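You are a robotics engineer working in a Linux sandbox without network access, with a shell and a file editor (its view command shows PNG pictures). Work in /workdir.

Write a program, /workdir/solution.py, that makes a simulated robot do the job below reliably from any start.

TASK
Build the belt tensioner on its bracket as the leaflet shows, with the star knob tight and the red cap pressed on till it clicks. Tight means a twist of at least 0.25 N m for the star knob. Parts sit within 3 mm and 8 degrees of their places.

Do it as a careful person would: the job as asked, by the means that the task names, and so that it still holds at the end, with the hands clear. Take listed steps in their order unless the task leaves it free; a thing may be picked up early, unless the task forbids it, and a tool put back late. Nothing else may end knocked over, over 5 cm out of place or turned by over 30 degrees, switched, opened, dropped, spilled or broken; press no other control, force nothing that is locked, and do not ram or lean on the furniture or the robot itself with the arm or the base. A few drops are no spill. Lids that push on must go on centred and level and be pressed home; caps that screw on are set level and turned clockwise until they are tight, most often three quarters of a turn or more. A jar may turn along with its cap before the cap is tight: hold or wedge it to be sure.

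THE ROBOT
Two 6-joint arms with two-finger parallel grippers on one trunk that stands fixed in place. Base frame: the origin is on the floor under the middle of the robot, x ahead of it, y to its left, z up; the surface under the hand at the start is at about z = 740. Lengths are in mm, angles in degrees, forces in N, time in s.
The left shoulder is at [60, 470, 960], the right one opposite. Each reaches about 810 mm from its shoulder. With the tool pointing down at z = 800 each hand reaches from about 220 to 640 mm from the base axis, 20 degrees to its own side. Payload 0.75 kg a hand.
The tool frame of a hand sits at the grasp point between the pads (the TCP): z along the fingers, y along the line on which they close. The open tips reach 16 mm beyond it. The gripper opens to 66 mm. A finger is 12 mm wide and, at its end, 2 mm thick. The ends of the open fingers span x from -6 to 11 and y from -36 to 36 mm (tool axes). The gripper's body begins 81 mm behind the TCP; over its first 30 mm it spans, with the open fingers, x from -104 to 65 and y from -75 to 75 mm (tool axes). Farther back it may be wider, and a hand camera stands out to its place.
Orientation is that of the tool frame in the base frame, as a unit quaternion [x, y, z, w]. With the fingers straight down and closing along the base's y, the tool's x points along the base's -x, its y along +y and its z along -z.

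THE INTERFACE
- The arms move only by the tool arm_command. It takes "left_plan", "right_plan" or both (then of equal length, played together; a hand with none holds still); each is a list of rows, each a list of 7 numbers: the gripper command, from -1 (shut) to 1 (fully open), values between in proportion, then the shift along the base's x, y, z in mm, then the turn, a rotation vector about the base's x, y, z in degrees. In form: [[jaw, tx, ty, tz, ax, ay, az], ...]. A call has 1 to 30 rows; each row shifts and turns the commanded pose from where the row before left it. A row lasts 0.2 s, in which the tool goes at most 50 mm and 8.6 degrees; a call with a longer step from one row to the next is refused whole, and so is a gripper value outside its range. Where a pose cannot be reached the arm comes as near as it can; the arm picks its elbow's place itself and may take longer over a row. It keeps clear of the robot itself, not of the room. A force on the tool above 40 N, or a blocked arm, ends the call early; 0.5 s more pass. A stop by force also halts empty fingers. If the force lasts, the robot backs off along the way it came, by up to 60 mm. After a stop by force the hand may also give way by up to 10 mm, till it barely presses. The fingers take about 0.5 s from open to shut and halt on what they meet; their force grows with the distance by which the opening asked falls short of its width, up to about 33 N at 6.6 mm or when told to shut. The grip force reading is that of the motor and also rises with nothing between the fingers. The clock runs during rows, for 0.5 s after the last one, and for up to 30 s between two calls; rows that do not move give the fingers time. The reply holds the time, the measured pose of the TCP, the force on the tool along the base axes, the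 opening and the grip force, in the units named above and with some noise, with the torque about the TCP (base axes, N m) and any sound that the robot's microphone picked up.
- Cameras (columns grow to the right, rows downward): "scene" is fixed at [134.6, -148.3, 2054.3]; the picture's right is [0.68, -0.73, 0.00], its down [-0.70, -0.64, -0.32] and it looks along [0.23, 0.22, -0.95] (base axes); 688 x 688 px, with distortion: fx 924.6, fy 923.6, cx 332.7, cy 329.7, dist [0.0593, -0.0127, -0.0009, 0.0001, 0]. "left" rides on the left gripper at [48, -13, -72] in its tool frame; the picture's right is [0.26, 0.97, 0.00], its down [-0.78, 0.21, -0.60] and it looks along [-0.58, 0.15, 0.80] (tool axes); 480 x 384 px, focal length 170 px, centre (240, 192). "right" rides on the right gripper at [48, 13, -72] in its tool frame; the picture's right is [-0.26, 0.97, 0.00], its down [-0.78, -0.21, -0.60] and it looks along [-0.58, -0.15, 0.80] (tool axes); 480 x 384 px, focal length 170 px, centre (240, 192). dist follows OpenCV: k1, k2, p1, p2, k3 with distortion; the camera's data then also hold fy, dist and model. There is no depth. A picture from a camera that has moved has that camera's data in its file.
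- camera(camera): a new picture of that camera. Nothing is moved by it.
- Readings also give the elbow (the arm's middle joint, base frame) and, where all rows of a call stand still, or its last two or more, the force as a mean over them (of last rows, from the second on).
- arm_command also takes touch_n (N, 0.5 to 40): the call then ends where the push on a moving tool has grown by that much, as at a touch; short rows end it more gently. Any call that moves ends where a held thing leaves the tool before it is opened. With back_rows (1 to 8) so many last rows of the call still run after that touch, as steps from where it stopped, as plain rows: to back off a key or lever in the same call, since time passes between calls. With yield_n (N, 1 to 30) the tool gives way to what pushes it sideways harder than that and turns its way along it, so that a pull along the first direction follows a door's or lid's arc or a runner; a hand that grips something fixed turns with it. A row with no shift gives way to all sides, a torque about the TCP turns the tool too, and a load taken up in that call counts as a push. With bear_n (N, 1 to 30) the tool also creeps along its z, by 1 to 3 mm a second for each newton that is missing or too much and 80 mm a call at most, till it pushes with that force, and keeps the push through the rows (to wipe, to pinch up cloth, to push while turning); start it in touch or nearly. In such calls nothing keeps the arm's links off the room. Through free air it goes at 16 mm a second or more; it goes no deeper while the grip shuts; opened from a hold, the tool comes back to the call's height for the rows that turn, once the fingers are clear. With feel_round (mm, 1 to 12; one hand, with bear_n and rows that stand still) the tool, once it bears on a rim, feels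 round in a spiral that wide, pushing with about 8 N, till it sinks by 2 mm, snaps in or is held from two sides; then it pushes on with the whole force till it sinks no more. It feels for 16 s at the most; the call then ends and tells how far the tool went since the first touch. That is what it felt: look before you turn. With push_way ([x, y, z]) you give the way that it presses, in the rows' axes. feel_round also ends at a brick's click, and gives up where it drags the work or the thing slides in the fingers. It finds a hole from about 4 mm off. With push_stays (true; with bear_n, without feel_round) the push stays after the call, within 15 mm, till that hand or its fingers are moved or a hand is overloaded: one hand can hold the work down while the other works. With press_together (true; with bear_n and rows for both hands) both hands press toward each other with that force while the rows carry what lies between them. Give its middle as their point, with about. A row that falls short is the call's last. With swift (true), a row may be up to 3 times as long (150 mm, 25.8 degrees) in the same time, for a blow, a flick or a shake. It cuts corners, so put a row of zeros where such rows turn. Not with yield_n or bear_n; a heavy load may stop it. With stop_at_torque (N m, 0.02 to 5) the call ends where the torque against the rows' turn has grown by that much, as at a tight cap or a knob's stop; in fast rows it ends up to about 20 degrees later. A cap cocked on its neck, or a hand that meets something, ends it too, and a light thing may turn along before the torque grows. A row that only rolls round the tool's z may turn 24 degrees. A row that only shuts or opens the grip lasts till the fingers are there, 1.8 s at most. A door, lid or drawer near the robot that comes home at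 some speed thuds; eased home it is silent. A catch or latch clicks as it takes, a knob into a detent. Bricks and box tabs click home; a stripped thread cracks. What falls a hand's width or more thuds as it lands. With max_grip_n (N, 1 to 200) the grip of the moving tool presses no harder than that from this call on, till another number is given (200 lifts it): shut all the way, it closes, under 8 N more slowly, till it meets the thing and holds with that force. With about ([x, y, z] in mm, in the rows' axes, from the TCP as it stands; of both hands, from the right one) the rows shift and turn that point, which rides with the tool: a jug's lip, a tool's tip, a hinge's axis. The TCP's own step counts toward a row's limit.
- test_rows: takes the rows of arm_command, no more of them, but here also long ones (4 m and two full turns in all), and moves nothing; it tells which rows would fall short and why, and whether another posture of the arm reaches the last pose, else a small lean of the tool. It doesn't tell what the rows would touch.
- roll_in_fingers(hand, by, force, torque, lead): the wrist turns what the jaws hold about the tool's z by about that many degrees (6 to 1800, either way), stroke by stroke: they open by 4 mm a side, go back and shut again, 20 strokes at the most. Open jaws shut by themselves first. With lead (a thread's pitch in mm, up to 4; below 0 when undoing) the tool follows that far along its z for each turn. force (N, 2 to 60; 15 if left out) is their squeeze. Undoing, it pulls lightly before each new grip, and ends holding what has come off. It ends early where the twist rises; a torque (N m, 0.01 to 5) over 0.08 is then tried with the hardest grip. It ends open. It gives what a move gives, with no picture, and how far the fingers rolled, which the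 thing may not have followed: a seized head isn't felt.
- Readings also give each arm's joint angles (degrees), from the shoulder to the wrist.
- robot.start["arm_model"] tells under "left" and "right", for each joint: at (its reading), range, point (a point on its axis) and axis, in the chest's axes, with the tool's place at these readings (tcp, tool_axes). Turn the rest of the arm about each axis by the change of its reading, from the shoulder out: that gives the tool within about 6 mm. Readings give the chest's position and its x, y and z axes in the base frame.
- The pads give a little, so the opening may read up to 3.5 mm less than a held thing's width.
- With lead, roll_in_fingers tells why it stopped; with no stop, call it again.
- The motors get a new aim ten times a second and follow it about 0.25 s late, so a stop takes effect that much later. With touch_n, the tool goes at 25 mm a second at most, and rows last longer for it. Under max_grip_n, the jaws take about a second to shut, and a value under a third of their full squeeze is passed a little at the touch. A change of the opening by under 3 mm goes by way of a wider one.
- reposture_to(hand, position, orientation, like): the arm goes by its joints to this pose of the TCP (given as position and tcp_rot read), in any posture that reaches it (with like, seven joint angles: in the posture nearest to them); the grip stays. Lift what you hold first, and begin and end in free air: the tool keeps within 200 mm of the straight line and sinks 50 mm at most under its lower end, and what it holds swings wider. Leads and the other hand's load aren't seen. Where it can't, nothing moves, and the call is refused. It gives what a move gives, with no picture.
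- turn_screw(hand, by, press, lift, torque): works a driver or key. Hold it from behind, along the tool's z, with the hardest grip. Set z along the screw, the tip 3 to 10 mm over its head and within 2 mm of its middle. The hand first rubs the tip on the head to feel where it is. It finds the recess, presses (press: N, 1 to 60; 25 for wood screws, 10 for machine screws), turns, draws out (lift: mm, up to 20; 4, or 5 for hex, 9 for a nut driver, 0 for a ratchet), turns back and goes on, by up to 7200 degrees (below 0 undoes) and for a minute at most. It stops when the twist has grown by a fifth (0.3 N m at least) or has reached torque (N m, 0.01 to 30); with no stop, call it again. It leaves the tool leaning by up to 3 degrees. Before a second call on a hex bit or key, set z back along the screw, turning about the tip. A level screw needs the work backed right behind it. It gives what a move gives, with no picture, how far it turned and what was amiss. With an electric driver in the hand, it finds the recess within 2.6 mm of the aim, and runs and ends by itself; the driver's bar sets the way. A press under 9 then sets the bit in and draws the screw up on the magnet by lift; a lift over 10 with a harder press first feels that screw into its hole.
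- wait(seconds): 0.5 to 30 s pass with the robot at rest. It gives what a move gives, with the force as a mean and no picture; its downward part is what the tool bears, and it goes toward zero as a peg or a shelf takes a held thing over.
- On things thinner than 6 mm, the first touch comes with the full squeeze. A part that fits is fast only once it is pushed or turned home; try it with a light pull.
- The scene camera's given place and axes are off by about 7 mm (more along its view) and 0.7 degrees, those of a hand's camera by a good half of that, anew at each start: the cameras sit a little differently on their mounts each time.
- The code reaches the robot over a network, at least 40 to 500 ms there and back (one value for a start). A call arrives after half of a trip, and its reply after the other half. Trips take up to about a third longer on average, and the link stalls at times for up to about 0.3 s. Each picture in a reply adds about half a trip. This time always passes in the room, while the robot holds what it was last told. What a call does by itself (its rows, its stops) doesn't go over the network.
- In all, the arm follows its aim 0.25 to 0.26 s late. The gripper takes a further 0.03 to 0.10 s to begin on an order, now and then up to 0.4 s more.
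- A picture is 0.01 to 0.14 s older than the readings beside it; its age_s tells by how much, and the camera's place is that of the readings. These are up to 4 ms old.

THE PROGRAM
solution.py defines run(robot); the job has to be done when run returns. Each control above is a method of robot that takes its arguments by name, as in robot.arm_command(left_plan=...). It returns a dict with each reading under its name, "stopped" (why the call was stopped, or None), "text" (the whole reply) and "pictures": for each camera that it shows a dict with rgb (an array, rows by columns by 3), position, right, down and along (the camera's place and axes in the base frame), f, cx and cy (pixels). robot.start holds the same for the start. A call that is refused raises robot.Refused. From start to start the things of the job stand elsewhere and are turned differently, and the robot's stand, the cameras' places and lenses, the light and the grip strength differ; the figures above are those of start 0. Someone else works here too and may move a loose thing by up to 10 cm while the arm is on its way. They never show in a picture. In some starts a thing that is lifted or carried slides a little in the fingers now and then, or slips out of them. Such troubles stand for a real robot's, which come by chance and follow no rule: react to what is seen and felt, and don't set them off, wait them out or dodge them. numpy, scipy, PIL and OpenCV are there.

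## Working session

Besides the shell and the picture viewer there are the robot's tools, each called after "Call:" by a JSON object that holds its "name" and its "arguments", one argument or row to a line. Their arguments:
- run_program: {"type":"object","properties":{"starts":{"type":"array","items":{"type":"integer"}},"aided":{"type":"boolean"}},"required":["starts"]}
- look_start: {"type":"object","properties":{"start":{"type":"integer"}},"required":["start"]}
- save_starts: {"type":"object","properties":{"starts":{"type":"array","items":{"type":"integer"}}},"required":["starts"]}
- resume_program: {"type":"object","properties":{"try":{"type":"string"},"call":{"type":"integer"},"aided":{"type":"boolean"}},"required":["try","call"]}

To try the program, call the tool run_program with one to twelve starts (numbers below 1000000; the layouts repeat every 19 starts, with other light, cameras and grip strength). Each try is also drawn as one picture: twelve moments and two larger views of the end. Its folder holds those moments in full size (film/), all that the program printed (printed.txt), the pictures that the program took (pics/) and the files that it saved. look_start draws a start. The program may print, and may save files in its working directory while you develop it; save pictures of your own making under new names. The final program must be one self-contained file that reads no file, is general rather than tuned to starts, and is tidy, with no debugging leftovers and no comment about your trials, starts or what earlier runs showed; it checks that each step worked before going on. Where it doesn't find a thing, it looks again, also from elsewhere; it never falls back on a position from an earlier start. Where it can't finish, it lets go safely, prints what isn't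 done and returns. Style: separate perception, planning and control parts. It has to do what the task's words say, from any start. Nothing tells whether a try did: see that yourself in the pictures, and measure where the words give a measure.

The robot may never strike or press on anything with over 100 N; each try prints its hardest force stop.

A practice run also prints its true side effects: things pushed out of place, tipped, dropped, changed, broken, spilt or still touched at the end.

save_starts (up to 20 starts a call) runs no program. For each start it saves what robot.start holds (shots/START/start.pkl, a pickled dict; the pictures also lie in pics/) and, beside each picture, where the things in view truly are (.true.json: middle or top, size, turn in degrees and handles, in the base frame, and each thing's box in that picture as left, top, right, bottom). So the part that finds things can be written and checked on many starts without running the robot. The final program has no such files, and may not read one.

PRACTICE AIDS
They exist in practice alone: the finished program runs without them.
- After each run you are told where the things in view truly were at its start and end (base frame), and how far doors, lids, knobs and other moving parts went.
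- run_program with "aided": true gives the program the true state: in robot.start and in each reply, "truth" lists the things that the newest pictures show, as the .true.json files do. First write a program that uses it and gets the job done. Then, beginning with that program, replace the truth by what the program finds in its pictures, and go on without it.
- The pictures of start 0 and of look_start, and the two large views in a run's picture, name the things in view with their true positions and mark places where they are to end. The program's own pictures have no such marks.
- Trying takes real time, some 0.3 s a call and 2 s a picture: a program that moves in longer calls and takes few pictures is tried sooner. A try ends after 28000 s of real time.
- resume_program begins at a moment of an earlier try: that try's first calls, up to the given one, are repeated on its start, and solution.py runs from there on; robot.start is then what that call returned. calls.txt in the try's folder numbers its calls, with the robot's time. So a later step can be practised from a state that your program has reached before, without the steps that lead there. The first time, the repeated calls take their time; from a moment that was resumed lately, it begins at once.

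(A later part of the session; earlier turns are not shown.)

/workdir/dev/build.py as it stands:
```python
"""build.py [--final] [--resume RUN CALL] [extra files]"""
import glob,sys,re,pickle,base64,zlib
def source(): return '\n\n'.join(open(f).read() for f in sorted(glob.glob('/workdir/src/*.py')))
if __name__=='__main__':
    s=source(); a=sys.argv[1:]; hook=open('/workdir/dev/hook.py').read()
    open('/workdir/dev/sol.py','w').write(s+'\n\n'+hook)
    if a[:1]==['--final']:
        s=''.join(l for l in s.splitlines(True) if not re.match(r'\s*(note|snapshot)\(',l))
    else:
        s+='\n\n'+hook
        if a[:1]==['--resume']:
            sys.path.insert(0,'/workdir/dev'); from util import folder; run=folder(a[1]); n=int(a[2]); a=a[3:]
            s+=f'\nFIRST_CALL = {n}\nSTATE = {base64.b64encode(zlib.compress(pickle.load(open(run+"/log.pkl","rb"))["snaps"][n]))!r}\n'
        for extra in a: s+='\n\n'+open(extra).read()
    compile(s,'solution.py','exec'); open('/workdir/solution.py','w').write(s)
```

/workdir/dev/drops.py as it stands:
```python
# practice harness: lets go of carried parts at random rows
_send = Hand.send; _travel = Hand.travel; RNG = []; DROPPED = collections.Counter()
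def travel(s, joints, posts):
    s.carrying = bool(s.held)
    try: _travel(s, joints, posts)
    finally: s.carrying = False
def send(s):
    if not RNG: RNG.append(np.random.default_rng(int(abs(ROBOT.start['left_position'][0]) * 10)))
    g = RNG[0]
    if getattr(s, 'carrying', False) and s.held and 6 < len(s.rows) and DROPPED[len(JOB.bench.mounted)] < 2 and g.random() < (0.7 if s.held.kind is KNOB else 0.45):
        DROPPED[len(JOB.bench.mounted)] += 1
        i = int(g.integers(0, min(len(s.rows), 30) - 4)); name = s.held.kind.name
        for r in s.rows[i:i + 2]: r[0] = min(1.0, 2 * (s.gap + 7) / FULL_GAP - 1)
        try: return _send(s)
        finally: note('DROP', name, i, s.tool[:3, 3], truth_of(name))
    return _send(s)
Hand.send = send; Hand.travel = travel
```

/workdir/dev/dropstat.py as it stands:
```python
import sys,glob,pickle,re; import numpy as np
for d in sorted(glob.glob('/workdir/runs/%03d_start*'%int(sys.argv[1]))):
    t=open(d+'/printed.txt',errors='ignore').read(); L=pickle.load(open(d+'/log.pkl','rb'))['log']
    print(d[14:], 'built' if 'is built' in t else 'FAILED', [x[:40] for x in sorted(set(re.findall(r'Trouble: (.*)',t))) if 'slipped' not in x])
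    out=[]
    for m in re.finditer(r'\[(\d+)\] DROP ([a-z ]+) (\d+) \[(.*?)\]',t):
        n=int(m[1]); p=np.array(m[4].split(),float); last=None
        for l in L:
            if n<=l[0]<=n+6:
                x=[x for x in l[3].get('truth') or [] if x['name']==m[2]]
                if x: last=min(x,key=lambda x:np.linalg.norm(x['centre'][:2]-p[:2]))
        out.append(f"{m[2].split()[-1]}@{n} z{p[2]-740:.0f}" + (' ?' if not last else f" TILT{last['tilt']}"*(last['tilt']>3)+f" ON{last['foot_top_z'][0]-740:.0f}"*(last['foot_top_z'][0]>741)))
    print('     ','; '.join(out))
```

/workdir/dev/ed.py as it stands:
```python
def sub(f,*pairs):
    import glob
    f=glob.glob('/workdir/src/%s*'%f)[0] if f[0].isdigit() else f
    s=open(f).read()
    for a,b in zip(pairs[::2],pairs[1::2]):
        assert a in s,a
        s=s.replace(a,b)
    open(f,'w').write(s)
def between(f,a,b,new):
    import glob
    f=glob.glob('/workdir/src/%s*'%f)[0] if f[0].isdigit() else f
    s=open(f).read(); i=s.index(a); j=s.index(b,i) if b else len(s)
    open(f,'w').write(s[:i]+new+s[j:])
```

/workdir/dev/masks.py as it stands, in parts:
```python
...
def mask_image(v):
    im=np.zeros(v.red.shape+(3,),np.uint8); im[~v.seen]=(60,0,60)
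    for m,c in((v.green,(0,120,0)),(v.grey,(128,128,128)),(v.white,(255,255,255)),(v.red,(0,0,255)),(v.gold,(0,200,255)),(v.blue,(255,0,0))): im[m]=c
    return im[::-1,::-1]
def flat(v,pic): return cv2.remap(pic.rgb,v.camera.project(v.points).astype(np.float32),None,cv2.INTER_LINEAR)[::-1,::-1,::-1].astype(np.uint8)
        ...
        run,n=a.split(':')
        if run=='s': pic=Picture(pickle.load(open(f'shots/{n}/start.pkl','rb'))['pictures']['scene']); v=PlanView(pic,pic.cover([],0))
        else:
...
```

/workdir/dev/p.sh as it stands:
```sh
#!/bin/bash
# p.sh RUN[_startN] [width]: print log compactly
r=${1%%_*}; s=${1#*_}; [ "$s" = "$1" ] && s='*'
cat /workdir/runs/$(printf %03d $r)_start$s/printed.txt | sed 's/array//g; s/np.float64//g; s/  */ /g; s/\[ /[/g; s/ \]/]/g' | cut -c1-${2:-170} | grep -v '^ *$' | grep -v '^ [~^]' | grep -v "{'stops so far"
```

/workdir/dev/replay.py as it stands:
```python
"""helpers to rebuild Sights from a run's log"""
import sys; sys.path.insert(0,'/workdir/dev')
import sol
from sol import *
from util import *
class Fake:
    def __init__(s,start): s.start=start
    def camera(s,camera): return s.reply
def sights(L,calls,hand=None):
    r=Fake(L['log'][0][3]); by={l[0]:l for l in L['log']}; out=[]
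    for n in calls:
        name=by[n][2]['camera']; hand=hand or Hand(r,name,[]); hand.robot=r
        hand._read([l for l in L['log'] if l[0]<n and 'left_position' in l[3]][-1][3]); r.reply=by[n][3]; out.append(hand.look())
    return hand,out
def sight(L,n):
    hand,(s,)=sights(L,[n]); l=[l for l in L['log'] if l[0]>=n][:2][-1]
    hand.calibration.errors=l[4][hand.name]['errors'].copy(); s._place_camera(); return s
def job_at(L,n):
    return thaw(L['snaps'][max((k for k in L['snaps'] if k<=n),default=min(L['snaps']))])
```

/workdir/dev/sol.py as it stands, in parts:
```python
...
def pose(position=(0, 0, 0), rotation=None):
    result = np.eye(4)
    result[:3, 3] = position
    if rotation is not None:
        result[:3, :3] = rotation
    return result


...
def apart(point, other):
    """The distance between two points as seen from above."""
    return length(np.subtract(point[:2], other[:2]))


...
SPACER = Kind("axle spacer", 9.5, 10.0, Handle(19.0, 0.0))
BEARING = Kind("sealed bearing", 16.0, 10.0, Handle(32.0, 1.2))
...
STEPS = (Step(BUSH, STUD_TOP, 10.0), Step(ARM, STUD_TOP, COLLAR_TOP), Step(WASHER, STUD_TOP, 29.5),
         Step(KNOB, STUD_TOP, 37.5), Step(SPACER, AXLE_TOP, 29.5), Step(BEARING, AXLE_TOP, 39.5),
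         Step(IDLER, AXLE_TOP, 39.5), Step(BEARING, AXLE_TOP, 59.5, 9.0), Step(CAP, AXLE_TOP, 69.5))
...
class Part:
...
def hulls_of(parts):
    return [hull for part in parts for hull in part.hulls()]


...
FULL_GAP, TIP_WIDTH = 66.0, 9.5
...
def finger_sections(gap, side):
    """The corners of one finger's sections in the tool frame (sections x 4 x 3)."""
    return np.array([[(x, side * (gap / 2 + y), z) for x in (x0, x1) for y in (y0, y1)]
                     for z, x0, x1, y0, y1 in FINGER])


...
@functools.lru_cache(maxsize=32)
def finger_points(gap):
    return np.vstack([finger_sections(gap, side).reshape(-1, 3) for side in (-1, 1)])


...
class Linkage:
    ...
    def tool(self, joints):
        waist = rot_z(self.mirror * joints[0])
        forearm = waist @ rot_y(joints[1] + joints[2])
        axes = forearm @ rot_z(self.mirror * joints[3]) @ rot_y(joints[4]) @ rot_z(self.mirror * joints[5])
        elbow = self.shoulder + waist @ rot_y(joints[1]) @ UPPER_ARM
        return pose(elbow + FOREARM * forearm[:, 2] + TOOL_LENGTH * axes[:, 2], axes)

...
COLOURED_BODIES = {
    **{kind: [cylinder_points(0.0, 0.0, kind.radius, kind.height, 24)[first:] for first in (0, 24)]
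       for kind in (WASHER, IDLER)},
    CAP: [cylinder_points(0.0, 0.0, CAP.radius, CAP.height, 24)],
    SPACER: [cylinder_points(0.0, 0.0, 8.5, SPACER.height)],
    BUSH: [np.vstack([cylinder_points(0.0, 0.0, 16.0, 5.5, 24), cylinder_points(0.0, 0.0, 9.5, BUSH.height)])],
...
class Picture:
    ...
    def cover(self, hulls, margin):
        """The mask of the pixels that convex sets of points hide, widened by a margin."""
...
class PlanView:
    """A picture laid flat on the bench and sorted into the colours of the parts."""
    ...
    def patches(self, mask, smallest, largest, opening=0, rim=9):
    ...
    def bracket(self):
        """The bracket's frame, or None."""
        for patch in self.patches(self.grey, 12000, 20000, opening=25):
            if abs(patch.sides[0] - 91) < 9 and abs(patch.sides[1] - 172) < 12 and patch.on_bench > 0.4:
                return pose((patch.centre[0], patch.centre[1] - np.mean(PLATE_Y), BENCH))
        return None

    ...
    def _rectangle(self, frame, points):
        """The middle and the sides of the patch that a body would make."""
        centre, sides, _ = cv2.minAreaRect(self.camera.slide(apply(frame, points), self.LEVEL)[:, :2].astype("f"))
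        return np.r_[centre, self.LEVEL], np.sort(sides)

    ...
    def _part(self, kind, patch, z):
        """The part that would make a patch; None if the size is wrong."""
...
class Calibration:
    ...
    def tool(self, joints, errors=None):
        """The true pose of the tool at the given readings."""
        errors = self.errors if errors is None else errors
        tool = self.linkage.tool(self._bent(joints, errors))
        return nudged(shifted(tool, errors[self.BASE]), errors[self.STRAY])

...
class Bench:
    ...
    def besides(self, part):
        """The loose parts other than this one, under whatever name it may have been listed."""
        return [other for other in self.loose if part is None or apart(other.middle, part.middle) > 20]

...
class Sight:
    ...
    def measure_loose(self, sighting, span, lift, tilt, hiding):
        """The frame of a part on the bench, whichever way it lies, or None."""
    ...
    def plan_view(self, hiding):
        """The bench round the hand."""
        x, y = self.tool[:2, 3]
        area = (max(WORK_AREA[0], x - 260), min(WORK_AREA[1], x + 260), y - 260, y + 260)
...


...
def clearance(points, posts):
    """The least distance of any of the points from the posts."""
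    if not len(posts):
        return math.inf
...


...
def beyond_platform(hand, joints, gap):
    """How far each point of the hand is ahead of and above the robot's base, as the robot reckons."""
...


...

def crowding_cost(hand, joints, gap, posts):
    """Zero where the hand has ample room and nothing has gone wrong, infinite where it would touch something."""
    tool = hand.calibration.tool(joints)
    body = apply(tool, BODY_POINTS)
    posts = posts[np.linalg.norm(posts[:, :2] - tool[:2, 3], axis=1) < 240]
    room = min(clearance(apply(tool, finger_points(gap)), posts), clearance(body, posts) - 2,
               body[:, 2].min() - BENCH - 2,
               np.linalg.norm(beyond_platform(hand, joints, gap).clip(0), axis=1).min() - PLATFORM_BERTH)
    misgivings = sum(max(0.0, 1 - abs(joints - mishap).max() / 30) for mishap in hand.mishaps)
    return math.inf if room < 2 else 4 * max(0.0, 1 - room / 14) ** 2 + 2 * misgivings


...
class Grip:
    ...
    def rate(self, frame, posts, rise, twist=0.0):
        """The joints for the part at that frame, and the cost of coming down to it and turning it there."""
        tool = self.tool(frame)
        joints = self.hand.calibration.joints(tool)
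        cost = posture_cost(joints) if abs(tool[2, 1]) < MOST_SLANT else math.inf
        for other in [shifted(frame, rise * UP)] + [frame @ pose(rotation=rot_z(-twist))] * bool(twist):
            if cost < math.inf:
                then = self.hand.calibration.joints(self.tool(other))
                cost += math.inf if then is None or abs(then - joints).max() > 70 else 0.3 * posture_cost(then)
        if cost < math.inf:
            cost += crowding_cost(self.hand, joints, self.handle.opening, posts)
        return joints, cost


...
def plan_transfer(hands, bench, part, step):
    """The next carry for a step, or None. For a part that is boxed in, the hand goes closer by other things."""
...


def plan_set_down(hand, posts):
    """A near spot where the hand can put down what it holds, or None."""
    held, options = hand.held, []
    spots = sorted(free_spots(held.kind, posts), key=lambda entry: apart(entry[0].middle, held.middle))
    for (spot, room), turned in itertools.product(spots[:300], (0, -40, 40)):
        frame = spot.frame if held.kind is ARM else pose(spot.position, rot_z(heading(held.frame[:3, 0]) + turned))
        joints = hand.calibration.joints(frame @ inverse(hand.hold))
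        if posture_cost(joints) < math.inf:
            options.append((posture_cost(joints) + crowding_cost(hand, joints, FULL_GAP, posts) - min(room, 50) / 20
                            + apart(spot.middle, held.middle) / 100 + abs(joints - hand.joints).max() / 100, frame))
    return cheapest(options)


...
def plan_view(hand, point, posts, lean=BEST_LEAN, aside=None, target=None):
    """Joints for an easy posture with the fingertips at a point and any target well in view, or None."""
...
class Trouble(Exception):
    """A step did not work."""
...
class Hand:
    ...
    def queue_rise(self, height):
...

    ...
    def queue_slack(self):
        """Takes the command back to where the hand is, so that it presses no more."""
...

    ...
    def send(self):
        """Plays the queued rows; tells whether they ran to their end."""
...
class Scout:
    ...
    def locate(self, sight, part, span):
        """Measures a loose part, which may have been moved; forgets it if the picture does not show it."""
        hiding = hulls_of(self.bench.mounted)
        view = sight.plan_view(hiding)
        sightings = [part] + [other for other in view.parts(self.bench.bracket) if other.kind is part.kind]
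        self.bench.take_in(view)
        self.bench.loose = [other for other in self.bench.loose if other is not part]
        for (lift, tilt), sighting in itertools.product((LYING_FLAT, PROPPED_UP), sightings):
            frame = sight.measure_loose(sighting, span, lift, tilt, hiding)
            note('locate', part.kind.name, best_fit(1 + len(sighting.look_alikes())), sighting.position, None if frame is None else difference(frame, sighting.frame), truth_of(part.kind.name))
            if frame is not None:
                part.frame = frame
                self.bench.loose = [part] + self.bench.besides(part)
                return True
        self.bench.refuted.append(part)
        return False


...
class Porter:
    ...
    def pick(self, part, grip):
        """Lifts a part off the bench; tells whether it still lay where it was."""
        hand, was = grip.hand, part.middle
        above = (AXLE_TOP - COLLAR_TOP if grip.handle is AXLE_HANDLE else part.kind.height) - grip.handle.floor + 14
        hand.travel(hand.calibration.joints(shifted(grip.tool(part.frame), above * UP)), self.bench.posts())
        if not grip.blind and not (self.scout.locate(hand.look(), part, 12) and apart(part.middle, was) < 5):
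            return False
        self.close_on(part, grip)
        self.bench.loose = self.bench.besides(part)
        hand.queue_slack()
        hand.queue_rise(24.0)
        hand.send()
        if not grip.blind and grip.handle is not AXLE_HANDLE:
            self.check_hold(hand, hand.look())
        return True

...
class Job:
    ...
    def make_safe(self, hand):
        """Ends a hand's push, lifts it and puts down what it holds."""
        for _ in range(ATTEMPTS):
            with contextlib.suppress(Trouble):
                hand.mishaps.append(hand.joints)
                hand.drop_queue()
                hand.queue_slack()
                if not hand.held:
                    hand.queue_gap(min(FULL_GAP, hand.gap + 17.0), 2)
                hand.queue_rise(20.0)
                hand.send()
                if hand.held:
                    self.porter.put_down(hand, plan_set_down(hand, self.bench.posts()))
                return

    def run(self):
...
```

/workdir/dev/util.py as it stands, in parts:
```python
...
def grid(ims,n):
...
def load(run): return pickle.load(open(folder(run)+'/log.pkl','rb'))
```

View /workdir/view/a.png

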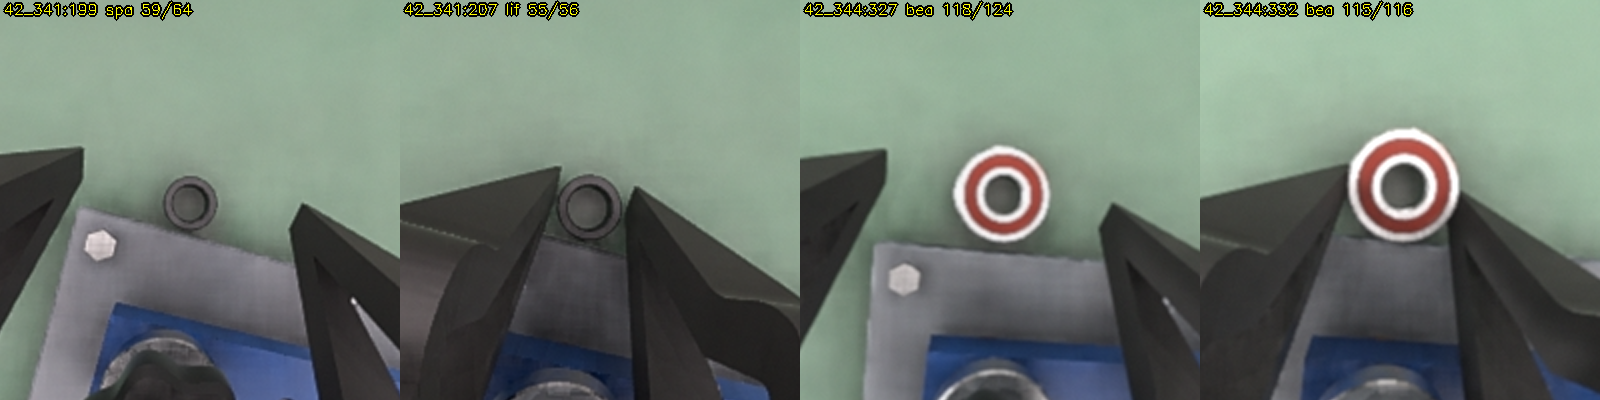

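```bash
cd /workdir && cat > /tmp/t.py <<'E'
import sys; sys.path.insert(0,'/workdir/dev')
from replay import *
from masks import *
L=load('42_335'); job=job_at(L,295); ims=[]
for l in L['log']:
    n=l[0]
    if l[1]!='camera' or not 293<n<330: continue
    if l[2]['camera']=='scene': pic=Picture(l[3]['pictures']['scene']); v=PlanView(pic,pic.cover(hulls_of(job.bench.mounted),1))
    else: s=sight(L,n); pic=s.picture; v=s.plan_view(hulls_of(job.bench.mounted))
    c=np.array([580,-79])+job.bench.bracket[:2,3]-(520,145)
    for p in v.patches(v.dark,100,3500,opening=3):
        if apart(p.centre,c)<18:
            print(n,l[2]['camera'],p.centre,np.round(p.sides),round(p.on_bench,2), v._rectangle(pose((*c,740)),COLOURED_BODIES[SPACER][0])[1],v._part(SPACER,p,740) is not None)
            i,j=((c-v.corner)/1.25).astype(int)
            ims.append(np.vstack([cv2.resize(np.pad(im[::-1,::-1],((40,40),(40,40),(0,0)))[i:i+80,j:j+80],None,fx=2,fy=2) for im in (flat(v,pic),mask_image(v))]))
cv2.imwrite('view/a.png',grid(ims,len(ims)))
E
python3 /tmp/t.py; dev/p.sh 42_335 150 | sed -n '/292\] DROP/,$p' | head -14
```

```text
295 scene [583.75 -80.62 750.  ] [18. 21.] 0.8 [17.17 22.05] True
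297 left [580.   -77.96 750.  ] [17. 26.] 0.81 [16.98 26.62] True
299 left [580.45 -78.5  750.  ] [17. 24.] 0.81 [16.93 25.29] True
303 right [582.71 -82.99 750.  ] [18. 18.] 0.81 [16.42 17.17] True
305 right [584.64 -82.22 750.  ] [16. 18.] 0.78 [16.42 16.71] True
307 scene [583.75 -80.   750.  ] [19. 21.] 0.79 [17.17 22.05] True
309 right [584.31 -81.77 750.  ] [16. 19.] 0.78 [16.42 16.42] True
312 left [582.68 -78.27 750.  ] [18. 22.] 0.78 [16.82 24.43] True
315 right [584.12 -86.49 750.  ] [19. 24.] 0.82 [16.95 24.79] True
[292] DROP axle spacer 6 [514.34 47.66 853.77] [([580.0, -79.0, 745.0], [740.0, 750.0], 167.0, 0)]
Trouble: the axle spacer has slipped out of the fingers.
== call 292 real 807s: trouble
== call 293 real 808s: axle spacer
[295] overview [522.63 141.09] [('cap', ([346., -188.])), ('bearing', ([607., -64.])), ('bearing', ([622., 211.])), ('idler', ([481., -56.])), ('idler
[297] seated 147/147 12/26 None [([580.0, -79.0, 745.0], [740.0, 750.0], 167.0, 0)]
[297] seated 12/26 16/40 None [([580.0, -79.0, 745.0], [740.0, 750.0], 167.0, 0)]
[297] seated 16/40 16/40 None [([580.0, -79.0, 745.0], [740.0, 750.0], 167.0, 0)]
[297] seated 16/40 16/40 None [([580.0, -79.0, 745.0], [740.0, 750.0], 167.0, 0)]
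[297] seated 16/40 6/40 None [([580.0, -79.0, 745.0], [740.0, 750.0], 167.0, 0)]
[299] seated 201/201 8/21 None [([580.0, -79.0, 745.0], [740.0, 750.0], 167.0, 0)]
[299] seated 8/21 12/40 None [([580.0, -79.0, 745.0], [740.0, 750.0], 167.0, 0)]
[299] seated 12/40 12/40 None [([580.0, -79.0, 745.0], [740.0, 750.0], 167.0, 0)]
[299] seated 12/40 8/40 None [([580.0, -79.0, 745.0], [740.0, 750.0], 167.0, 0)]
```

View /workdir/view/a.png

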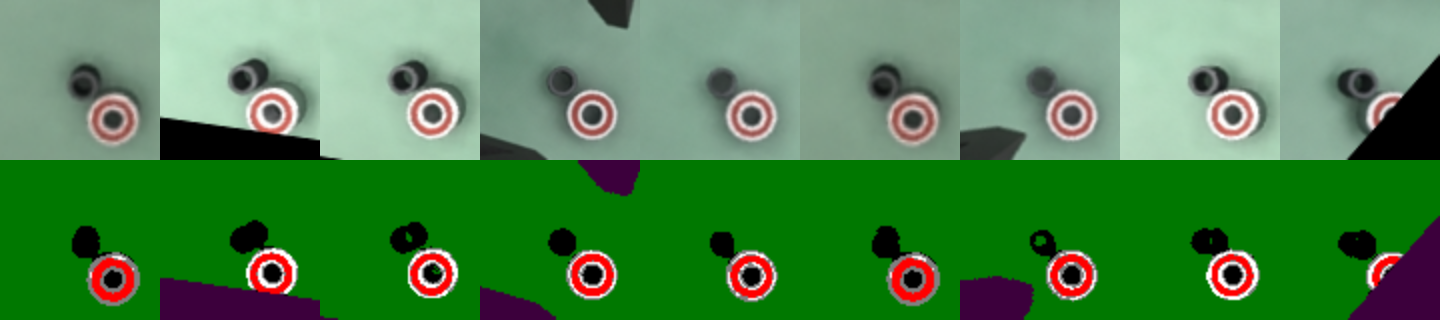

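```bash
cd /workdir && dev/p.sh 42_335 260 | sed -n '/292\] DROP/,$p' | grep -v seated | head -14
```

```text
[292] DROP axle spacer 6 [514.34 47.66 853.77] [([580.0, -79.0, 745.0], [740.0, 750.0], 167.0, 0)]
Trouble: the axle spacer has slipped out of the fingers.
== call 292 real 807s: trouble
== call 293 real 808s: axle spacer
[295] overview [522.63 141.09] [('cap', ([346., -188.])), ('bearing', ([607., -64.])), ('bearing', ([622., 211.])), ('idler', ([481., -56.])), ('idler', ([477., -14.])), ('spacer', ([586., -82.]))]
[299] plan axle spacer right (40, 60, ([522.64, 51.09, 769.5]), (2.58))
[303] locate axle spacer 23/64 [586.39 -81.71 740.] None [([580.0, -79.0, 745.0], [740.0, 750.0], 167.0, 0)]
[303] locate axle spacer 26/64 [582.44 -82.72 740.] None [([580.0, -79.0, 745.0], [740.0, 750.0], 167.0, 0)]
[303] locate axle spacer 34/64 [586.39 -81.71 740.] None [([580.0, -79.0, 745.0], [740.0, 750.0], 167.0, 0)]
[303] locate axle spacer 35/64 [582.44 -82.72 740.] None [([580.0, -79.0, 745.0], [740.0, 750.0], 167.0, 0)]
[305] searched [586.39 -81.71 745.] [('cap', ([346., -188.])), ('bearing', ([607., -64.])), ('bearing', ([622., 211.])), ('idler', ([481., -56.])), ('idler', ([477., -14.]))]
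[307] overview [522.63 141.09] [('cap', ([346., -188.])), ('bearing', ([607., -64.])), ('bearing', ([622., 211.])), ('idler', ([481., -56.])), ('idler', ([477., -14.]))]
[309] searched [560. -90. 740.] [('cap', ([346., -188.])), ('bearing', ([607., -64.])), ('bearing', ([622., 211.])), ('idler', ([481., -56.])), ('idler', ([477., -14.]))]
[312] searched [560. 90. 740.] [('cap', ([346., -188.])), ('bearing', ([607., -64.])), ('bearing', ([622., 211.])), ('idler', ([481., -56.])), ('idler', ([477., -14.]))]
```

```bash
cd /workdir && cat > /tmp/e.py <<'E'
import sys; sys.path.insert(0,'/workdir/dev')
from ed import *
sub('80','sight.measure_loose(sighting, span, lift, tilt, hiding)','sight.measure_loose(sighting, span if sighting is part else 10, lift, tilt, hiding)')
sub('30','''def finger_points(gap):
    return np.vstack([finger_sections(gap, side).reshape(-1, 3) for side in (-1, 1)])
''','''def finger_points(*gaps):
    return np.vstack([finger_sections(gap, side).reshape(-1, 3) for gap in gaps for side in (-1, 1)])
''')
sub('60','def crowding_cost(hand, joints, gap, posts):','def crowding_cost(hand, joints, posts, gaps=(FULL_GAP,)):',
 'finger_points(gap)), posts), clearance(body','finger_points(*gaps)), posts), clearance(body',
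 'np.linalg.norm(beyond_platform(hand, joints, gap).clip(0)','np.linalg.norm(beyond_platform(hand, joints, max(gaps)).clip(0)',
 'crowding_cost(self.hand, joints, self.handle.opening, posts)','crowding_cost(self.hand, joints, posts, (self.handle.opening, self.handle.width))',
 'crowding_cost(hand, joints, FULL_GAP, posts)','crowding_cost(hand, joints, posts)')
sub('85','''        self.bench.loose = self.bench.besides(part)
        hand.queue_slack()
        hand.queue_rise(24.0)
        hand.send()
''','''        self.bench.loose, before = self.bench.besides(part), hand.tool
        hand.queue_slack()
        hand.queue_rise(24.0)
        if not hand.send() or hand.tool[2, 3] < before[2, 3] + 8:
            hand.held = None
            raise Trouble(f"the {part.kind.name} does not come up with the hand")
''')
sub('90','''                hand.queue_rise(20.0)
                hand.send()
                if hand.held:
''','''                hand.queue_rise(20.0)
                if not hand.send():
                    hand.held = None
                    continue
                if hand.held:
''','"""Ends a hand\'s push, lifts it and puts down what it holds."""','"""Ends a hand\'s push, lifts it and puts down what it holds; lets go of what holds it back."""')
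E
python3 /tmp/e.py; grep -n "crowding_cost" src/* dev/*.py | grep -v "^dev/sol" | cut -c1-170; python3 dev/build.py; cat > /tmp/t.py <<'E'
import sys,glob; sys.path.insert(0,'/workdir/dev')
from replay import *
L=load('42_335'); job=job_at(L,303); s=sight(L,303); p=Part(SPACER,pose((586.4,-81.7,740))); print(job.scout.locate(s,p,40))
for run,n,kind,xy in (('42_341',197,SPACER,(577.5,151.8)),('42_344',325,BEARING,(622.4,90.5))):
    L=load(run); job=job_at(L,n); p=Part(kind,pose((*xy,740))); job.bench.loose.append(p)
    t=plan_transfer(job.hands,job.bench,p,STEPS[len(job.bench.mounted)]); print(run,t and (t.grip.hand.name,t.grip.lean,t.grip.yaw,t.cost,t.mounts))
R=[]
for d in sorted(glob.glob('runs/040*')):
    L=pickle.load(open(d+'/log.pkl','rb'))['log']; by={l[0]:l for l in L}
    for m in re.finditer(r'\[(\d+)\] closed',open(d+'/printed.txt').read()):
        n=int(m[1]); h=list(by[n][2])[0][:-5]; R.append(by[n+1][3][h+'_position'][2]-by[n][3][h+'_position'][2])
print(np.sort(R)[:12])
E
python3 /tmp/t.py
```

```text
src/60_planning.py:57:def crowding_cost(hand, joints, posts, gaps=(FULL_GAP,)):
src/60_planning.py:97:            cost += crowding_cost(self.hand, joints, posts, (self.handle.opening, self.handle.width))
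src/60_planning.py:181:            options.append((posture_cost(joints) + crowding_cost(hand, joints, posts) - min(room, 50) / 20
src/60_planning.py:248:            options.append((cost + crowding_cost(hand, joints, posts), joints))
[0] locate axle spacer 23/64 [586.4 -81.7 740. ] None []
[0] locate axle spacer 57/64 [582.44 -82.72 740.  ] [ 0.03  0.14 -0.04  0.    0.    0.  ] []
True
42_341 ('left', -10, 180, np.float64(3.7491530046603616), False)
42_344 ('left', 40, 356, np.float64(7.3041105726336735), False)
[14.9 15.3 17.  17.3 17.3 17.6 17.9 17.9 18.3 18.4 18.4 18.5]
```

```bash
cd /workdir && dev/p.sh 42_341 150 | grep "locate retaining" | head -3 | cut -c1-50; python3 dev/show.py 42_341 373 391 393 r42_340 121 123 r42_343 136 z=2 half=65 n=6 cy=150 raw=1
```

```text
[373] locate retaining cap 56/56 [380.2 195.03 740
[375] locate retaining cap 56/56 [379.02 196.48 73
[391] locate retaining cap 56/56 [447.86 126.15 74
```

View /workdir/view/a.png

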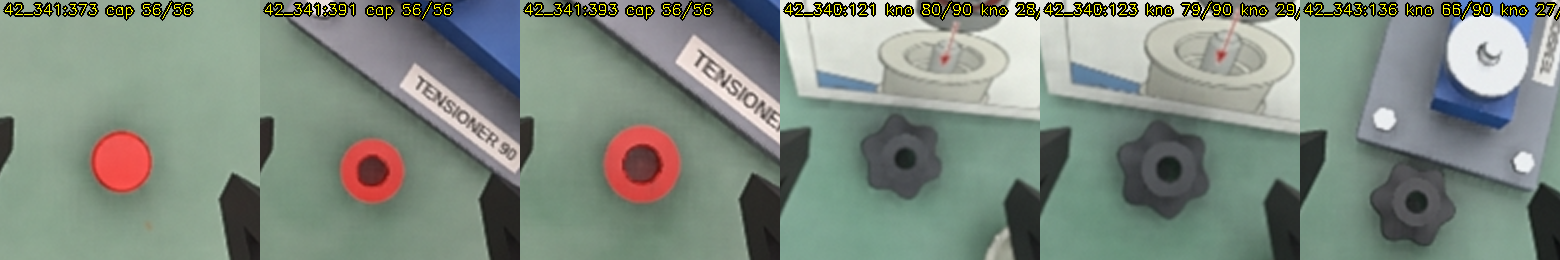

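```bash
cd /workdir && sed -i 's/min(len(s.rows), 30) - 4/min(len(s.rows), 14) - 4/' dev/drops.py && python3 dev/build.py dev/drops.py
```

```text
(no output)
```

Call:
{"name": "run_program", "arguments": {
  "starts": [345,346,347,348,349,350,351,352,353,354,355,356],
  "aided": true
}}

```text
start 345: the program ran to its end; ended at 859 s after 277 calls; force stops 0; side effects: none; picture: runs/043_start345/film.png
truly, at the start (base frame, mm): flanged bush middle [539.0, 253.0, 750.0], turned 109.0 degrees; tensioner arm middle [300.0, 23.0, 771.0], turned -75.0 degrees; clamp washer middle [648.0, 330.0, 744.0], turned 171.0 degrees; axle spacer middle [615.0, 17.0, 745.0], turned 33.0 degrees; sealed bearing middle [389.0, -413.0, 745.0], turned 61.0 degrees; flanged idler middle [498.0, -267.0, 755.0], turned 161.0 degrees; sealed bearing middle [268.0, -195.0, 745.0], turned -43.0 degrees; star knob middle [421.0, 20.0, 752.0], turned -79.0 degrees; retaining cap middle [357.0, -211.0, 747.0], turned 32.0 degrees
truly, at the end (base frame, mm): flanged bush middle [520.0, -5.0, 760.0], turned 67.0 degrees; tensioner arm middle [448.0, -99.0, 754.0], turned -58.0 degrees; clamp washer middle [648.0, 330.0, 744.0], turned 171.0 degrees; axle spacer middle [615.0, 17.0, 745.0], turned 33.0 degrees; sealed bearing middle [389.0, -413.0, 745.0], turned 61.0 degrees; flanged idler middle [498.0, -267.0, 755.0], turned 161.0 degrees; sealed bearing middle [268.0, -195.0, 745.0], turned -43.0 degrees; star knob middle [432.0, 117.0, 752.0], turned -68.0 degrees; retaining cap middle [357.0, -211.0, 747.0], turned 32.0 degrees

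start 346: the program ran to its end; ended at 979 s after 447 calls; force stops 0; side effects: tn knob on the floor; picture: runs/043_start346/film.png
truly, at the start (base frame, mm): flanged bush middle [303.0, 228.0, 750.0], turned -19.0 degrees; tensioner arm middle [472.0, 72.0, 771.0], turned -133.0 degrees; clamp washer middle [610.0, 310.0, 744.0], turned 77.0 degrees; axle spacer middle [385.0, -104.0, 745.0], turned 165.0 degrees; sealed bearing middle [584.0, -275.0, 745.0], turned -41.0 degrees; flanged idler middle [729.0, -351.0, 755.0], turned -129.0 degrees; sealed bearing middle [372.0, -194.0, 745.0], turned 35.0 degrees; star knob middle [459.0, 203.0, 752.0], turned -65.0 degrees; retaining cap middle [666.0, -171.0, 747.0], turned -81.0 degrees
truly, at the end (base frame, mm): tensioner arm middle [520.0, -49.0, 787.0], turned -90.0 degrees; clamp washer middle [521.0, -6.0, 774.0], turned 42.0 degrees; axle spacer middle [385.0, -104.0, 745.0], turned 165.0 degrees; sealed bearing middle [584.0, -275.0, 745.0], turned -41.0 degrees; flanged idler middle [729.0, -351.0, 755.0], turned -129.0 degrees; sealed bearing middle [372.0, -194.0, 745.0], turned 35.0 degrees; retaining cap middle [666.0, -171.0, 747.0], turned -81.0 degrees

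start 347: the program ran to its end; ended at 714 s after 415 calls; force stops 0; side effects: none; picture: runs/043_start347/film.png
truly, at the start (base frame, mm): flanged bush middle [688.0, 314.0, 750.0], turned -124.0 degrees; tensioner arm middle [382.0, 380.0, 771.0], turned 73.0 degrees; clamp washer middle [471.0, 231.0, 744.0], turned -52.0 degrees; axle spacer middle [549.0, 187.0, 745.0], turned -106.0 degrees; sealed bearing middle [534.0, -163.0, 745.0], turned 146.0 degrees; flanged idler middle [611.0, -96.0, 755.0], turned 64.0 degrees; sealed bearing middle [447.0, -253.0, 745.0], turned 129.0 degrees; star knob middle [574.0, 253.0, 752.0], turned 70.0 degrees; retaining cap middle [429.0, 78.0, 747.0], turned -59.0 degrees
truly, at the end (base frame, mm): tensioner arm middle [520.0, 51.0, 787.0], turned -90.0 degrees; clamp washer middle [520.0, 95.0, 774.0], turned -81.0 degrees; axle spacer middle [548.0, 187.0, 745.0], turned -106.0 degrees; sealed bearing middle [534.0, -163.0, 745.0], turned 146.0 degrees; flanged idler middle [611.0, -96.0, 755.0], turned 64.0 degrees; sealed bearing middle [447.0, -253.0, 745.0], turned 129.0 degrees; star knob middle [472.0, 218.0, 752.0], turned 21.0 degrees; retaining cap middle [429.0, 78.0, 747.0], turned -59.0 degrees

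start 348: the program ran to its end; ended at 961 s after 465 calls; force stops 0; side effects: none; picture: runs/043_start348/film.png
truly, at the start (base frame, mm): flanged bush middle [431.0, 98.0, 750.0], turned -78.0 degrees; tensioner arm middle [459.0, 399.0, 771.0], turned -162.0 degrees; clamp washer middle [398.0, -95.0, 744.0], turned -137.0 degrees; axle spacer middle [543.0, -359.0, 745.0], turned 70.0 degrees; sealed bearing middle [574.0, -183.0, 745.0], turned 125.0 degrees; flanged idler middle [613.0, -311.0, 755.0], turned -44.0 degrees; sealed bearing middle [440.0, -360.0, 745.0], turned 167.0 degrees; star knob middle [572.0, 62.0, 752.0], turned 51.0 degrees; retaining cap middle [316.0, -182.0, 747.0], turned -50.0 degrees
truly, at the end (base frame, mm): tensioner arm middle [520.0, -49.0, 787.0], turned -90.0 degrees; axle spacer middle [543.0, -359.0, 745.0], turned 70.0 degrees; sealed bearing middle [574.0, -183.0, 745.0], turned 125.0 degrees; flanged idler middle [613.0, -311.0, 755.0], turned -44.0 degrees; sealed bearing middle [440.0, -360.0, 745.0], turned 167.0 degrees; star knob middle [520.0, -5.0, 790.0], turned -41.0 degrees; retaining cap middle [316.0, -182.0, 747.0], turned -50.0 degrees

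start 349: the program ran to its end; ended at 694 s after 399 calls; force stops 0; side effects: none; picture: runs/043_start349/film.png
truly, at the start (base frame, mm): flanged bush middle [488.0, 267.0, 750.0], turned -28.0 degrees; tensioner arm middle [518.0, 45.0, 771.0], turned 163.0 degrees; clamp washer middle [646.0, -212.0, 744.0], turned 32.0 degrees; axle spacer middle [610.0, -107.0, 745.0], turned 91.0 degrees; sealed bearing middle [433.0, -288.0, 745.0], turned 179.0 degrees; flanged idler middle [473.0, -396.0, 755.0], turned 103.0 degrees; sealed bearing middle [415.0, -138.0, 745.0], turned -42.0 degrees; star knob middle [283.0, 39.0, 752.0], turned 35.0 degrees; retaining cap middle [585.0, -321.0, 747.0], turned 45.0 degrees
truly, at the end (base frame, mm): flanged bush middle [520.0, -105.0, 760.0], turned -110.0 degrees; tensioner arm middle [520.0, -149.0, 787.0], turned -90.0 degrees; clamp washer middle [521.0, -105.0, 774.0], turned 72.0 degrees; sealed bearing middle [520.0, -195.0, 805.0], turned -133.0 degrees; flanged idler middle [519.0, -195.0, 795.0], turned 142.0 degrees; sealed bearing middle [520.0, -195.0, 785.0], turned -48.0 degrees; star knob middle [520.0, -105.0, 789.0], turned -69.0 degrees; retaining cap middle [520.0, -195.0, 818.0], turned 60.0 degrees

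start 350: the program ran to its end; ended at 843 s after 429 calls; force stops 0; side effects: none; picture: runs/043_start350/film.png
truly, at the start (base frame, mm): flanged bush middle [349.0, 165.0, 750.0], turned 68.0 degrees; tensioner arm middle [577.0, 307.0, 771.0], turned -154.0 degrees; clamp washer middle [583.0, 215.0, 744.0], turned 73.0 degrees; axle spacer middle [628.0, -65.0, 745.0], turned 30.0 degrees; sealed bearing middle [405.0, 186.0, 745.0], turned 4.0 degrees; flanged idler middle [527.0, -139.0, 755.0], turned 0.0 degrees; sealed bearing middle [442.0, -145.0, 745.0], turned 59.0 degrees; star knob middle [435.0, -53.0, 752.0], turned 85.0 degrees; retaining cap middle [513.0, 195.0, 747.0], turned 142.0 degrees
truly, at the end (base frame, mm): flanged bush middle [520.0, 95.0, 760.0], turned 78.0 degrees; tensioner arm middle [520.0, 51.0, 787.0], turned -90.0 degrees; clamp washer middle [521.0, 95.0, 774.0], turned 52.0 degrees; axle spacer middle [628.0, -65.0, 745.0], turned 30.0 degrees; sealed bearing middle [405.0, 186.0, 745.0], turned 4.0 degrees; flanged idler middle [527.0, -139.0, 755.0], turned 0.0 degrees; sealed bearing middle [442.0, -145.0, 745.0], turned 59.0 degrees; star knob middle [533.0, 56.0, 782.0], turned -45.0 degrees; retaining cap middle [513.0, 195.0, 747.0], turned 142.0 degrees

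start 351: the program ran to its end; ended at 792 s after 451 calls; force stops 0; side effects: none; picture: runs/043_start351/film.png
truly, at the start (base frame, mm): flanged bush middle [578.0, 124.0, 750.0], turned 70.0 degrees; tensioner arm middle [429.0, 374.0, 771.0], turned 167.0 degrees; clamp washer middle [413.0, 237.0, 744.0], turned -55.0 degrees; axle spacer middle [350.0, -123.0, 745.0], turned 71.0 degrees; sealed bearing middle [538.0, -192.0, 745.0], turned 30.0 degrees; flanged idler middle [639.0, -41.0, 755.0], turned 32.0 degrees; sealed bearing middle [585.0, -249.0, 745.0], turned 1.0 degrees; star knob middle [434.0, 120.0, 752.0], turned 70.0 degrees; retaining cap middle [434.0, -257.0, 747.0], turned -6.0 degrees
truly, at the end (base frame, mm): flanged bush middle [520.0, -5.0, 760.0], turned 61.0 degrees; tensioner arm middle [520.0, -49.0, 787.0], turned -90.0 degrees; clamp washer middle [520.0, -6.0, 774.0], turned -38.0 degrees; flanged idler middle [520.0, -94.0, 795.0], turned 64.0 degrees; sealed bearing middle [521.0, -95.0, 805.0], turned 19.0 degrees; star knob middle [520.0, -5.0, 789.0], turned 166.0 degrees; retaining cap middle [520.0, -95.0, 818.0], turned -13.0 degrees

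start 352: the program ran to its end; ended at 683 s after 387 calls; force stops 0; side effects: none; picture: runs/043_start352/film.png
truly, at the start (base frame, mm): flanged bush middle [637.0, 107.0, 750.0], turned 45.0 degrees; tensioner arm middle [576.0, 263.0, 771.0], turned -52.0 degrees; clamp washer middle [376.0, 118.0, 744.0], turned 156.0 degrees; axle spacer middle [444.0, -13.0, 745.0], turned -83.0 degrees; sealed bearing middle [349.0, -54.0, 745.0], turned -8.0 degrees; flanged idler middle [597.0, -97.0, 755.0], turned 65.0 degrees; sealed bearing middle [446.0, -105.0, 745.0], turned -38.0 degrees; star knob middle [469.0, 398.0, 752.0], turned -66.0 degrees; retaining cap middle [433.0, 41.0, 747.0], turned 54.0 degrees
truly, at the end (base frame, mm): tensioner arm middle [520.0, 51.0, 787.0], turned -90.0 degrees; clamp washer middle [520.0, 94.0, 774.0], turned -175.0 degrees; flanged idler middle [521.0, 5.0, 795.0], turned 72.0 degrees; sealed bearing middle [521.0, 5.0, 805.0], turned -57.0 degrees; star knob middle [520.0, 95.0, 789.0], turned -153.0 degrees; retaining cap middle [521.0, 5.0, 818.0], turned 70.0 degrees

start 353: the program ran to its end; ended at 918 s after 489 calls; force stops 0; side effects: none; picture: runs/043_start353/film.png
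truly, at the start (base frame, mm): flanged bush middle [363.0, 83.0, 750.0], turned 5.0 degrees; tensioner arm middle [601.0, 131.0, 771.0], turned -29.0 degrees; clamp washer middle [466.0, 202.0, 744.0], turned 11.0 degrees; axle spacer middle [581.0, -197.0, 745.0], turned 30.0 degrees; sealed bearing middle [314.0, -64.0, 745.0], turned -92.0 degrees; flanged idler middle [468.0, -337.0, 755.0], turned 111.0 degrees; sealed bearing middle [555.0, -257.0, 745.0], turned 114.0 degrees; star knob middle [393.0, 283.0, 752.0], turned -91.0 degrees; retaining cap middle [613.0, 51.0, 747.0], turned 94.0 degrees
truly, at the end (base frame, mm): tensioner arm middle [520.0, -49.0, 787.0], turned -90.0 degrees; clamp washer middle [520.0, -5.0, 774.0], turned 4.0 degrees; flanged idler middle [521.0, -95.0, 795.0], turned 130.0 degrees; sealed bearing middle [521.0, -94.0, 805.0], turned 133.0 degrees; star knob middle [520.0, -5.0, 789.0], turned -131.0 degrees; retaining cap middle [521.0, -94.0, 818.0], turned 44.0 degrees

start 354: the program ran to its end; ended at 906 s after 438 calls; force stops 0; side effects: none; picture: runs/043_start354/film.png
truly, at the start (base frame, mm): flanged bush middle [274.0, 299.0, 750.0], turned -106.0 degrees; tensioner arm middle [448.0, 256.0, 771.0], turned 144.0 degrees; clamp washer middle [606.0, 274.0, 744.0], turned 156.0 degrees; axle spacer middle [600.0, -176.0, 745.0], turned 153.0 degrees; sealed bearing middle [621.0, 215.0, 745.0], turned 4.0 degrees; flanged idler middle [475.0, -52.0, 755.0], turned 83.0 degrees; sealed bearing middle [601.0, -61.0, 745.0], turned -36.0 degrees; star knob middle [642.0, 367.0, 752.0], turned -164.0 degrees; retaining cap middle [339.0, -182.0, 747.0], turned 89.0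 degrees
truly, at the end (base frame, mm): tensioner arm middle [520.0, 101.0, 787.0], turned -90.0 degrees; clamp washer middle [521.0, 145.0, 774.0], turned 138.0 degrees; sealed bearing middle [520.0, 55.0, 805.0], turned 63.0 degrees; flanged idler middle [520.0, 55.0, 795.0], turned 90.0 degrees; star knob middle [520.0, 145.0, 789.0], turned 124.0 degrees; retaining cap middle [520.0, 55.0, 818.0], turned 120.0 degrees

start 355: the program ran to its end; ended at 794 s after 417 calls; force stops 0; side effects: none; picture: runs/043_start355/film.png
truly, at the start (base frame, mm): flanged bush middle [405.0, 70.0, 750.0], turned 23.0 degrees; tensioner arm middle [522.0, 191.0, 771.0], turned -65.0 degrees; clamp washer middle [609.0, 371.0, 744.0], turned 23.0 degrees; axle spacer middle [597.0, -291.0, 745.0], turned 61.0 degrees; sealed bearing middle [489.0, -190.0, 745.0], turned 70.0 degrees; flanged idler middle [351.0, -47.0, 755.0], turned 138.0 degrees; sealed bearing middle [576.0, -178.0, 745.0], turned 93.0 degrees; star knob middle [655.0, 181.0, 752.0], turned 10.0 degrees; retaining cap middle [331.0, -147.0, 747.0], turned 84.0 degrees
truly, at the end (base frame, mm): tensioner arm middle [521.0, -50.0, 787.0], turned -90.0 degrees; clamp washer middle [520.0, -6.0, 774.0], turned -25.0 degrees; sealed bearing middle [521.0, -95.0, 785.0], turned 53.0 degrees; flanged idler middle [521.0, -95.0, 795.0], turned 151.0 degrees; sealed bearing middle [521.0, -95.0, 805.0], turned 106.0 degrees; star knob middle [520.0, -5.0, 789.0], turned -66.0 degrees; retaining cap middle [520.0, -95.0, 818.0], turned 107.0 degrees

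start 356: the program ran to its end; ended at 590 s after 325 calls; force stops 0; side effects: none; picture: runs/043_start356/film.png
truly, at the start (base frame, mm): flanged bush middle [419.0, 127.0, 750.0], turned 130.0 degrees; tensioner arm middle [625.0, 215.0, 771.0], turned 133.0 degrees; clamp washer middle [437.0, 196.0, 744.0], turned -168.0 degrees; axle spacer middle [398.0, -39.0, 745.0], turned -168.0 degrees; sealed bearing middle [643.0, -294.0, 745.0], turned -20.0 degrees; flanged idler middle [609.0, -69.0, 755.0], turned 15.0 degrees; sealed bearing middle [396.0, -236.0, 745.0], turned -85.0 degrees; star knob middle [528.0, 226.0, 752.0], turned -63.0 degrees; retaining cap middle [289.0, -59.0, 747.0], turned -129.0 degrees
truly, at the end (base frame, mm): tensioner arm middle [520.0, 101.0, 787.0], turned -90.0 degrees; clamp washer middle [520.0, 145.0, 774.0], turned -177.0 degrees; sealed bearing middle [520.0, 55.0, 805.0], turned -2.0 degrees; flanged idler middle [521.0, 55.0, 795.0], turned 23.0 degrees; star knob middle [520.0, 145.0, 789.0], turned -159.0 degrees; retaining cap middle [520.0, 55.0, 818.0], turned -92.0 degrees
```

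```bash
cd /workdir && python3 dev/dropstat.py 43; for s in 345 346 347 348 350; do echo "#### $s"; dev/p.sh 43_$s 170 | grep -v "seated\|bracket \|searched\|overview\|^==\|down " | tac | awk '{print} /DROP/{exit}' | tac | head -9; done
```

```text
043_start345 FAILED ['no hand can take the tensioner arm where', 'no tensioner arm is to be seen.', 'the fingers missed the tensioner arm.']
      bush@31 z88; arm@71 z80 TILT121
043_start346 FAILED ['no star knob is to be seen.']
      washer@94 z79; washer@113 z78; knob@151 z86 TILT52; knob@169 z87 TILT90
043_start347 FAILED ['no star knob is to be seen.', 'the star knob does not lie right in the ']
      arm@62 z78; arm@81 z79; knob@146 z89; knob@168 z88 TILT180
043_start348 FAILED ['no star knob is to be seen.', 'the star knob does not go on.', 'the star knob does not lie right in the ', 'the star knob is not between the fingers']
      bush@33 z89; arm@86 z82; arm@103 z78 ON10; knob@177 z97 TILT180; knob@195 z93 ?
043_start349 built []
      washer@119 z79; bearing@234 z112; bearing@253 z112; idler@294 z131; bearing@334 z114 ON40
043_start350 FAILED ['no hand can take the star knob where it ', 'no star knob is to be seen.', 'the star knob does not go on.']
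      bush@32 z86; bush@53 z88; knob@140 z90 TILT180; knob@206 z49 ON30
043_start351 built []
      washer@80 z79; washer@99 z80; knob@161 z86 TILT52; knob@177 z86 TILT52; spacer@268 z114; spacer@286 z116
043_start352 built []
      knob@97 z85 TILT52; knob@115 z44; spacer@189 z115; spacer@206 z115; idler@273 z131; bearing@313 z114 ON40; bearing@331 z114 ON40
043_start353 built []
      bush@33 z87; bush@56 z86; arm@105 z39; arm@118 z37; washer@173 z78; knob@217 z87; knob@237 z83 TILT52; idler@379 z133; cap@457 z117
043_start354 built ['the fingers missed the flanged bush.']
      bush@31 z86; washer@107 z75; knob@149 z85; knob@166 z85; spacer@231 z116; idler@296 z128; bearing@338 z113 ON40; bearing@355 z114 ON40; cap@409 z114
043_start355 built []
      arm@59 z81; knob@125 z94; knob@145 z87; spacer@241 z118; bearing@281 z116; bearing@299 z113; bearing@363 z113 ON40
043_start356 built []
      bush@31 z85; bush@47 z90; arm@105 z81
#### 345
[71] DROP tensioner arm 4 [510.33 -64.77 819.58] [([497.0, -51.0, 816.0], [783.0, 849.0], -60.0, 1)]
Trouble: the tensioner arm has slipped out of the fingers.
[78] plan tensioner arm right (27, 12, ([313. , 71.77, 740.]), (5.67))
[81] locate tensioner arm 86/153 [435.81 -40.15 740.] None [([448.0, -99.0, 754.0], [715.0, 793.0], -58.0, 121)]
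[81] locate tensioner arm 86/153 [429.09 -38.81 740.] None [([448.0, -99.0, 754.0], [715.0, 793.0], -58.0, 121)]
[81] locate tensioner arm 98/155 [435.81 -40.15 740.] None [([448.0, -99.0, 754.0], [715.0, 793.0], -58.0, 121)]
[81] locate tensioner arm 112/173 [429.09 -38.81 740.] None [([448.0, -99.0, 754.0], [715.0, 793.0], -58.0, 121)]
[95] plan tensioner arm right (27, 12, ([288. , 71.77, 740.]), (5.48))
[97] locate tensioner arm 80/135 [470.29 -104.97 740.] None [([448.0, -99.0, 754.0], [715.0, 793.0], -58.0, 121)]
#### 346
[169] DROP star knob 9 [507.5 5.7 826.56] [([449.0, 459.0, 759.0], [732.0, 785.0], 64.0, 90)]
Trouble: the star knob has slipped out of the fingers.
 ! 170 arm_command {'heard': 'thud, thud'}
Trouble: no star knob is to be seen.
Trouble: no star knob is to be seen.
Trouble: no star knob is to be seen.
Trouble: no star knob is to be seen.
Trouble: no star knob is to be seen.
Trouble: no star knob is to be seen.
#### 347
[168] DROP star knob 5 [508.21 107.33 828.12] [([614.0, 169.0, 752.0], [740.0, 763.0], 75.0, 180)]
Trouble: the star knob has slipped out of the fingers.
[175] plan star knob left (36, 0, ([510.62, 102.5 , 777.5]), (0.61))
[177] locate star knob 80/90 [602.57 183.85 740.] [1.87 -4.9 -0.75 0. 0. -0.14] [([614.0, 169.0, 752.0], [740.0, 763.0], 75.0, 180)]
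[177] plan star knob left (36, 0, ([510.62, 102.5 , 777.5]), (0.57))
[179] locate star knob 77/90 [604.44 178.95 739.25] [-0.01 -0.82 -1.61 0. 0. -0.04] [([614.0, 169.0, 752.0], [740.0, 763.0], 75.0, 180)]
[181] at grip [0.7 -0.27 0.85 -0.11 -0.26 0.19]
[182] closed 35.4 30.1 [0.6 0.23 0.05 -0.03 -0.17 0.07]
[184] hold 55/73 35.4 [-2.17 -0.28 -4.75 0.18 1.92 2.39]
#### 348
[195] DROP star knob 3 [511.69 -2.61 832.51] []
Trouble: the star knob has slipped out of the fingers.
[202] plan star knob left (40, 270, ([523.12, -0.62, 777.5]), (1.96))
[205] locate star knob 17/90 [609.68 82.35 740.] None [([611.0, 143.0, 752.0], [740.0, 763.0], -162.0, 180)]
[205] locate star knob 74/90 [613.25 144.37 740.] [0.07 0.77 -1.02 0. 0. 2.6] [([611.0, 143.0, 752.0], [740.0, 763.0], -162.0, 180)]
[205] plan star knob left (40, 150, ([523.12, -0.62, 777.5]), (1.72))
[207] locate star knob 79/90 [613.32 145.15 738.98] [0.22 4.95 -1.22 0. 0. 0.17] [([611.0, 143.0, 752.0], [740.0, 763.0], -162.0, 180)]
[210] at grip [0.46 0.06 -0.75 -0.27 -0.12 0.22]
[211] closed 35.6 32.0 [0.33 0.67 -0.56 0.14 -0.14 -0.02]
#### 350
[206] DROP star knob 1 [388.69 75.85 789.18] [([533.0, 56.0, 782.0], [770.0, 793.0], -45.0, 0)]
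[215] plan star knob left (36, 270, ([390., 50., 740.]), (6.62))
[217] locate star knob 22/26 [553.89 56.2 740.] [-37.18 15.37 7.5 35.19 42.51 -65.18] [([533.0, 56.0, 782.0], [770.0, 793.0], -45.0, 0)]
[217] plan star knob left None
Trouble: no hand can take the star knob where it lies.
Trouble: no star knob is to be seen.
Trouble: no star knob is to be seen.
Trouble: no star knob is to be seen.
Trouble: no star knob is to be seen.
```

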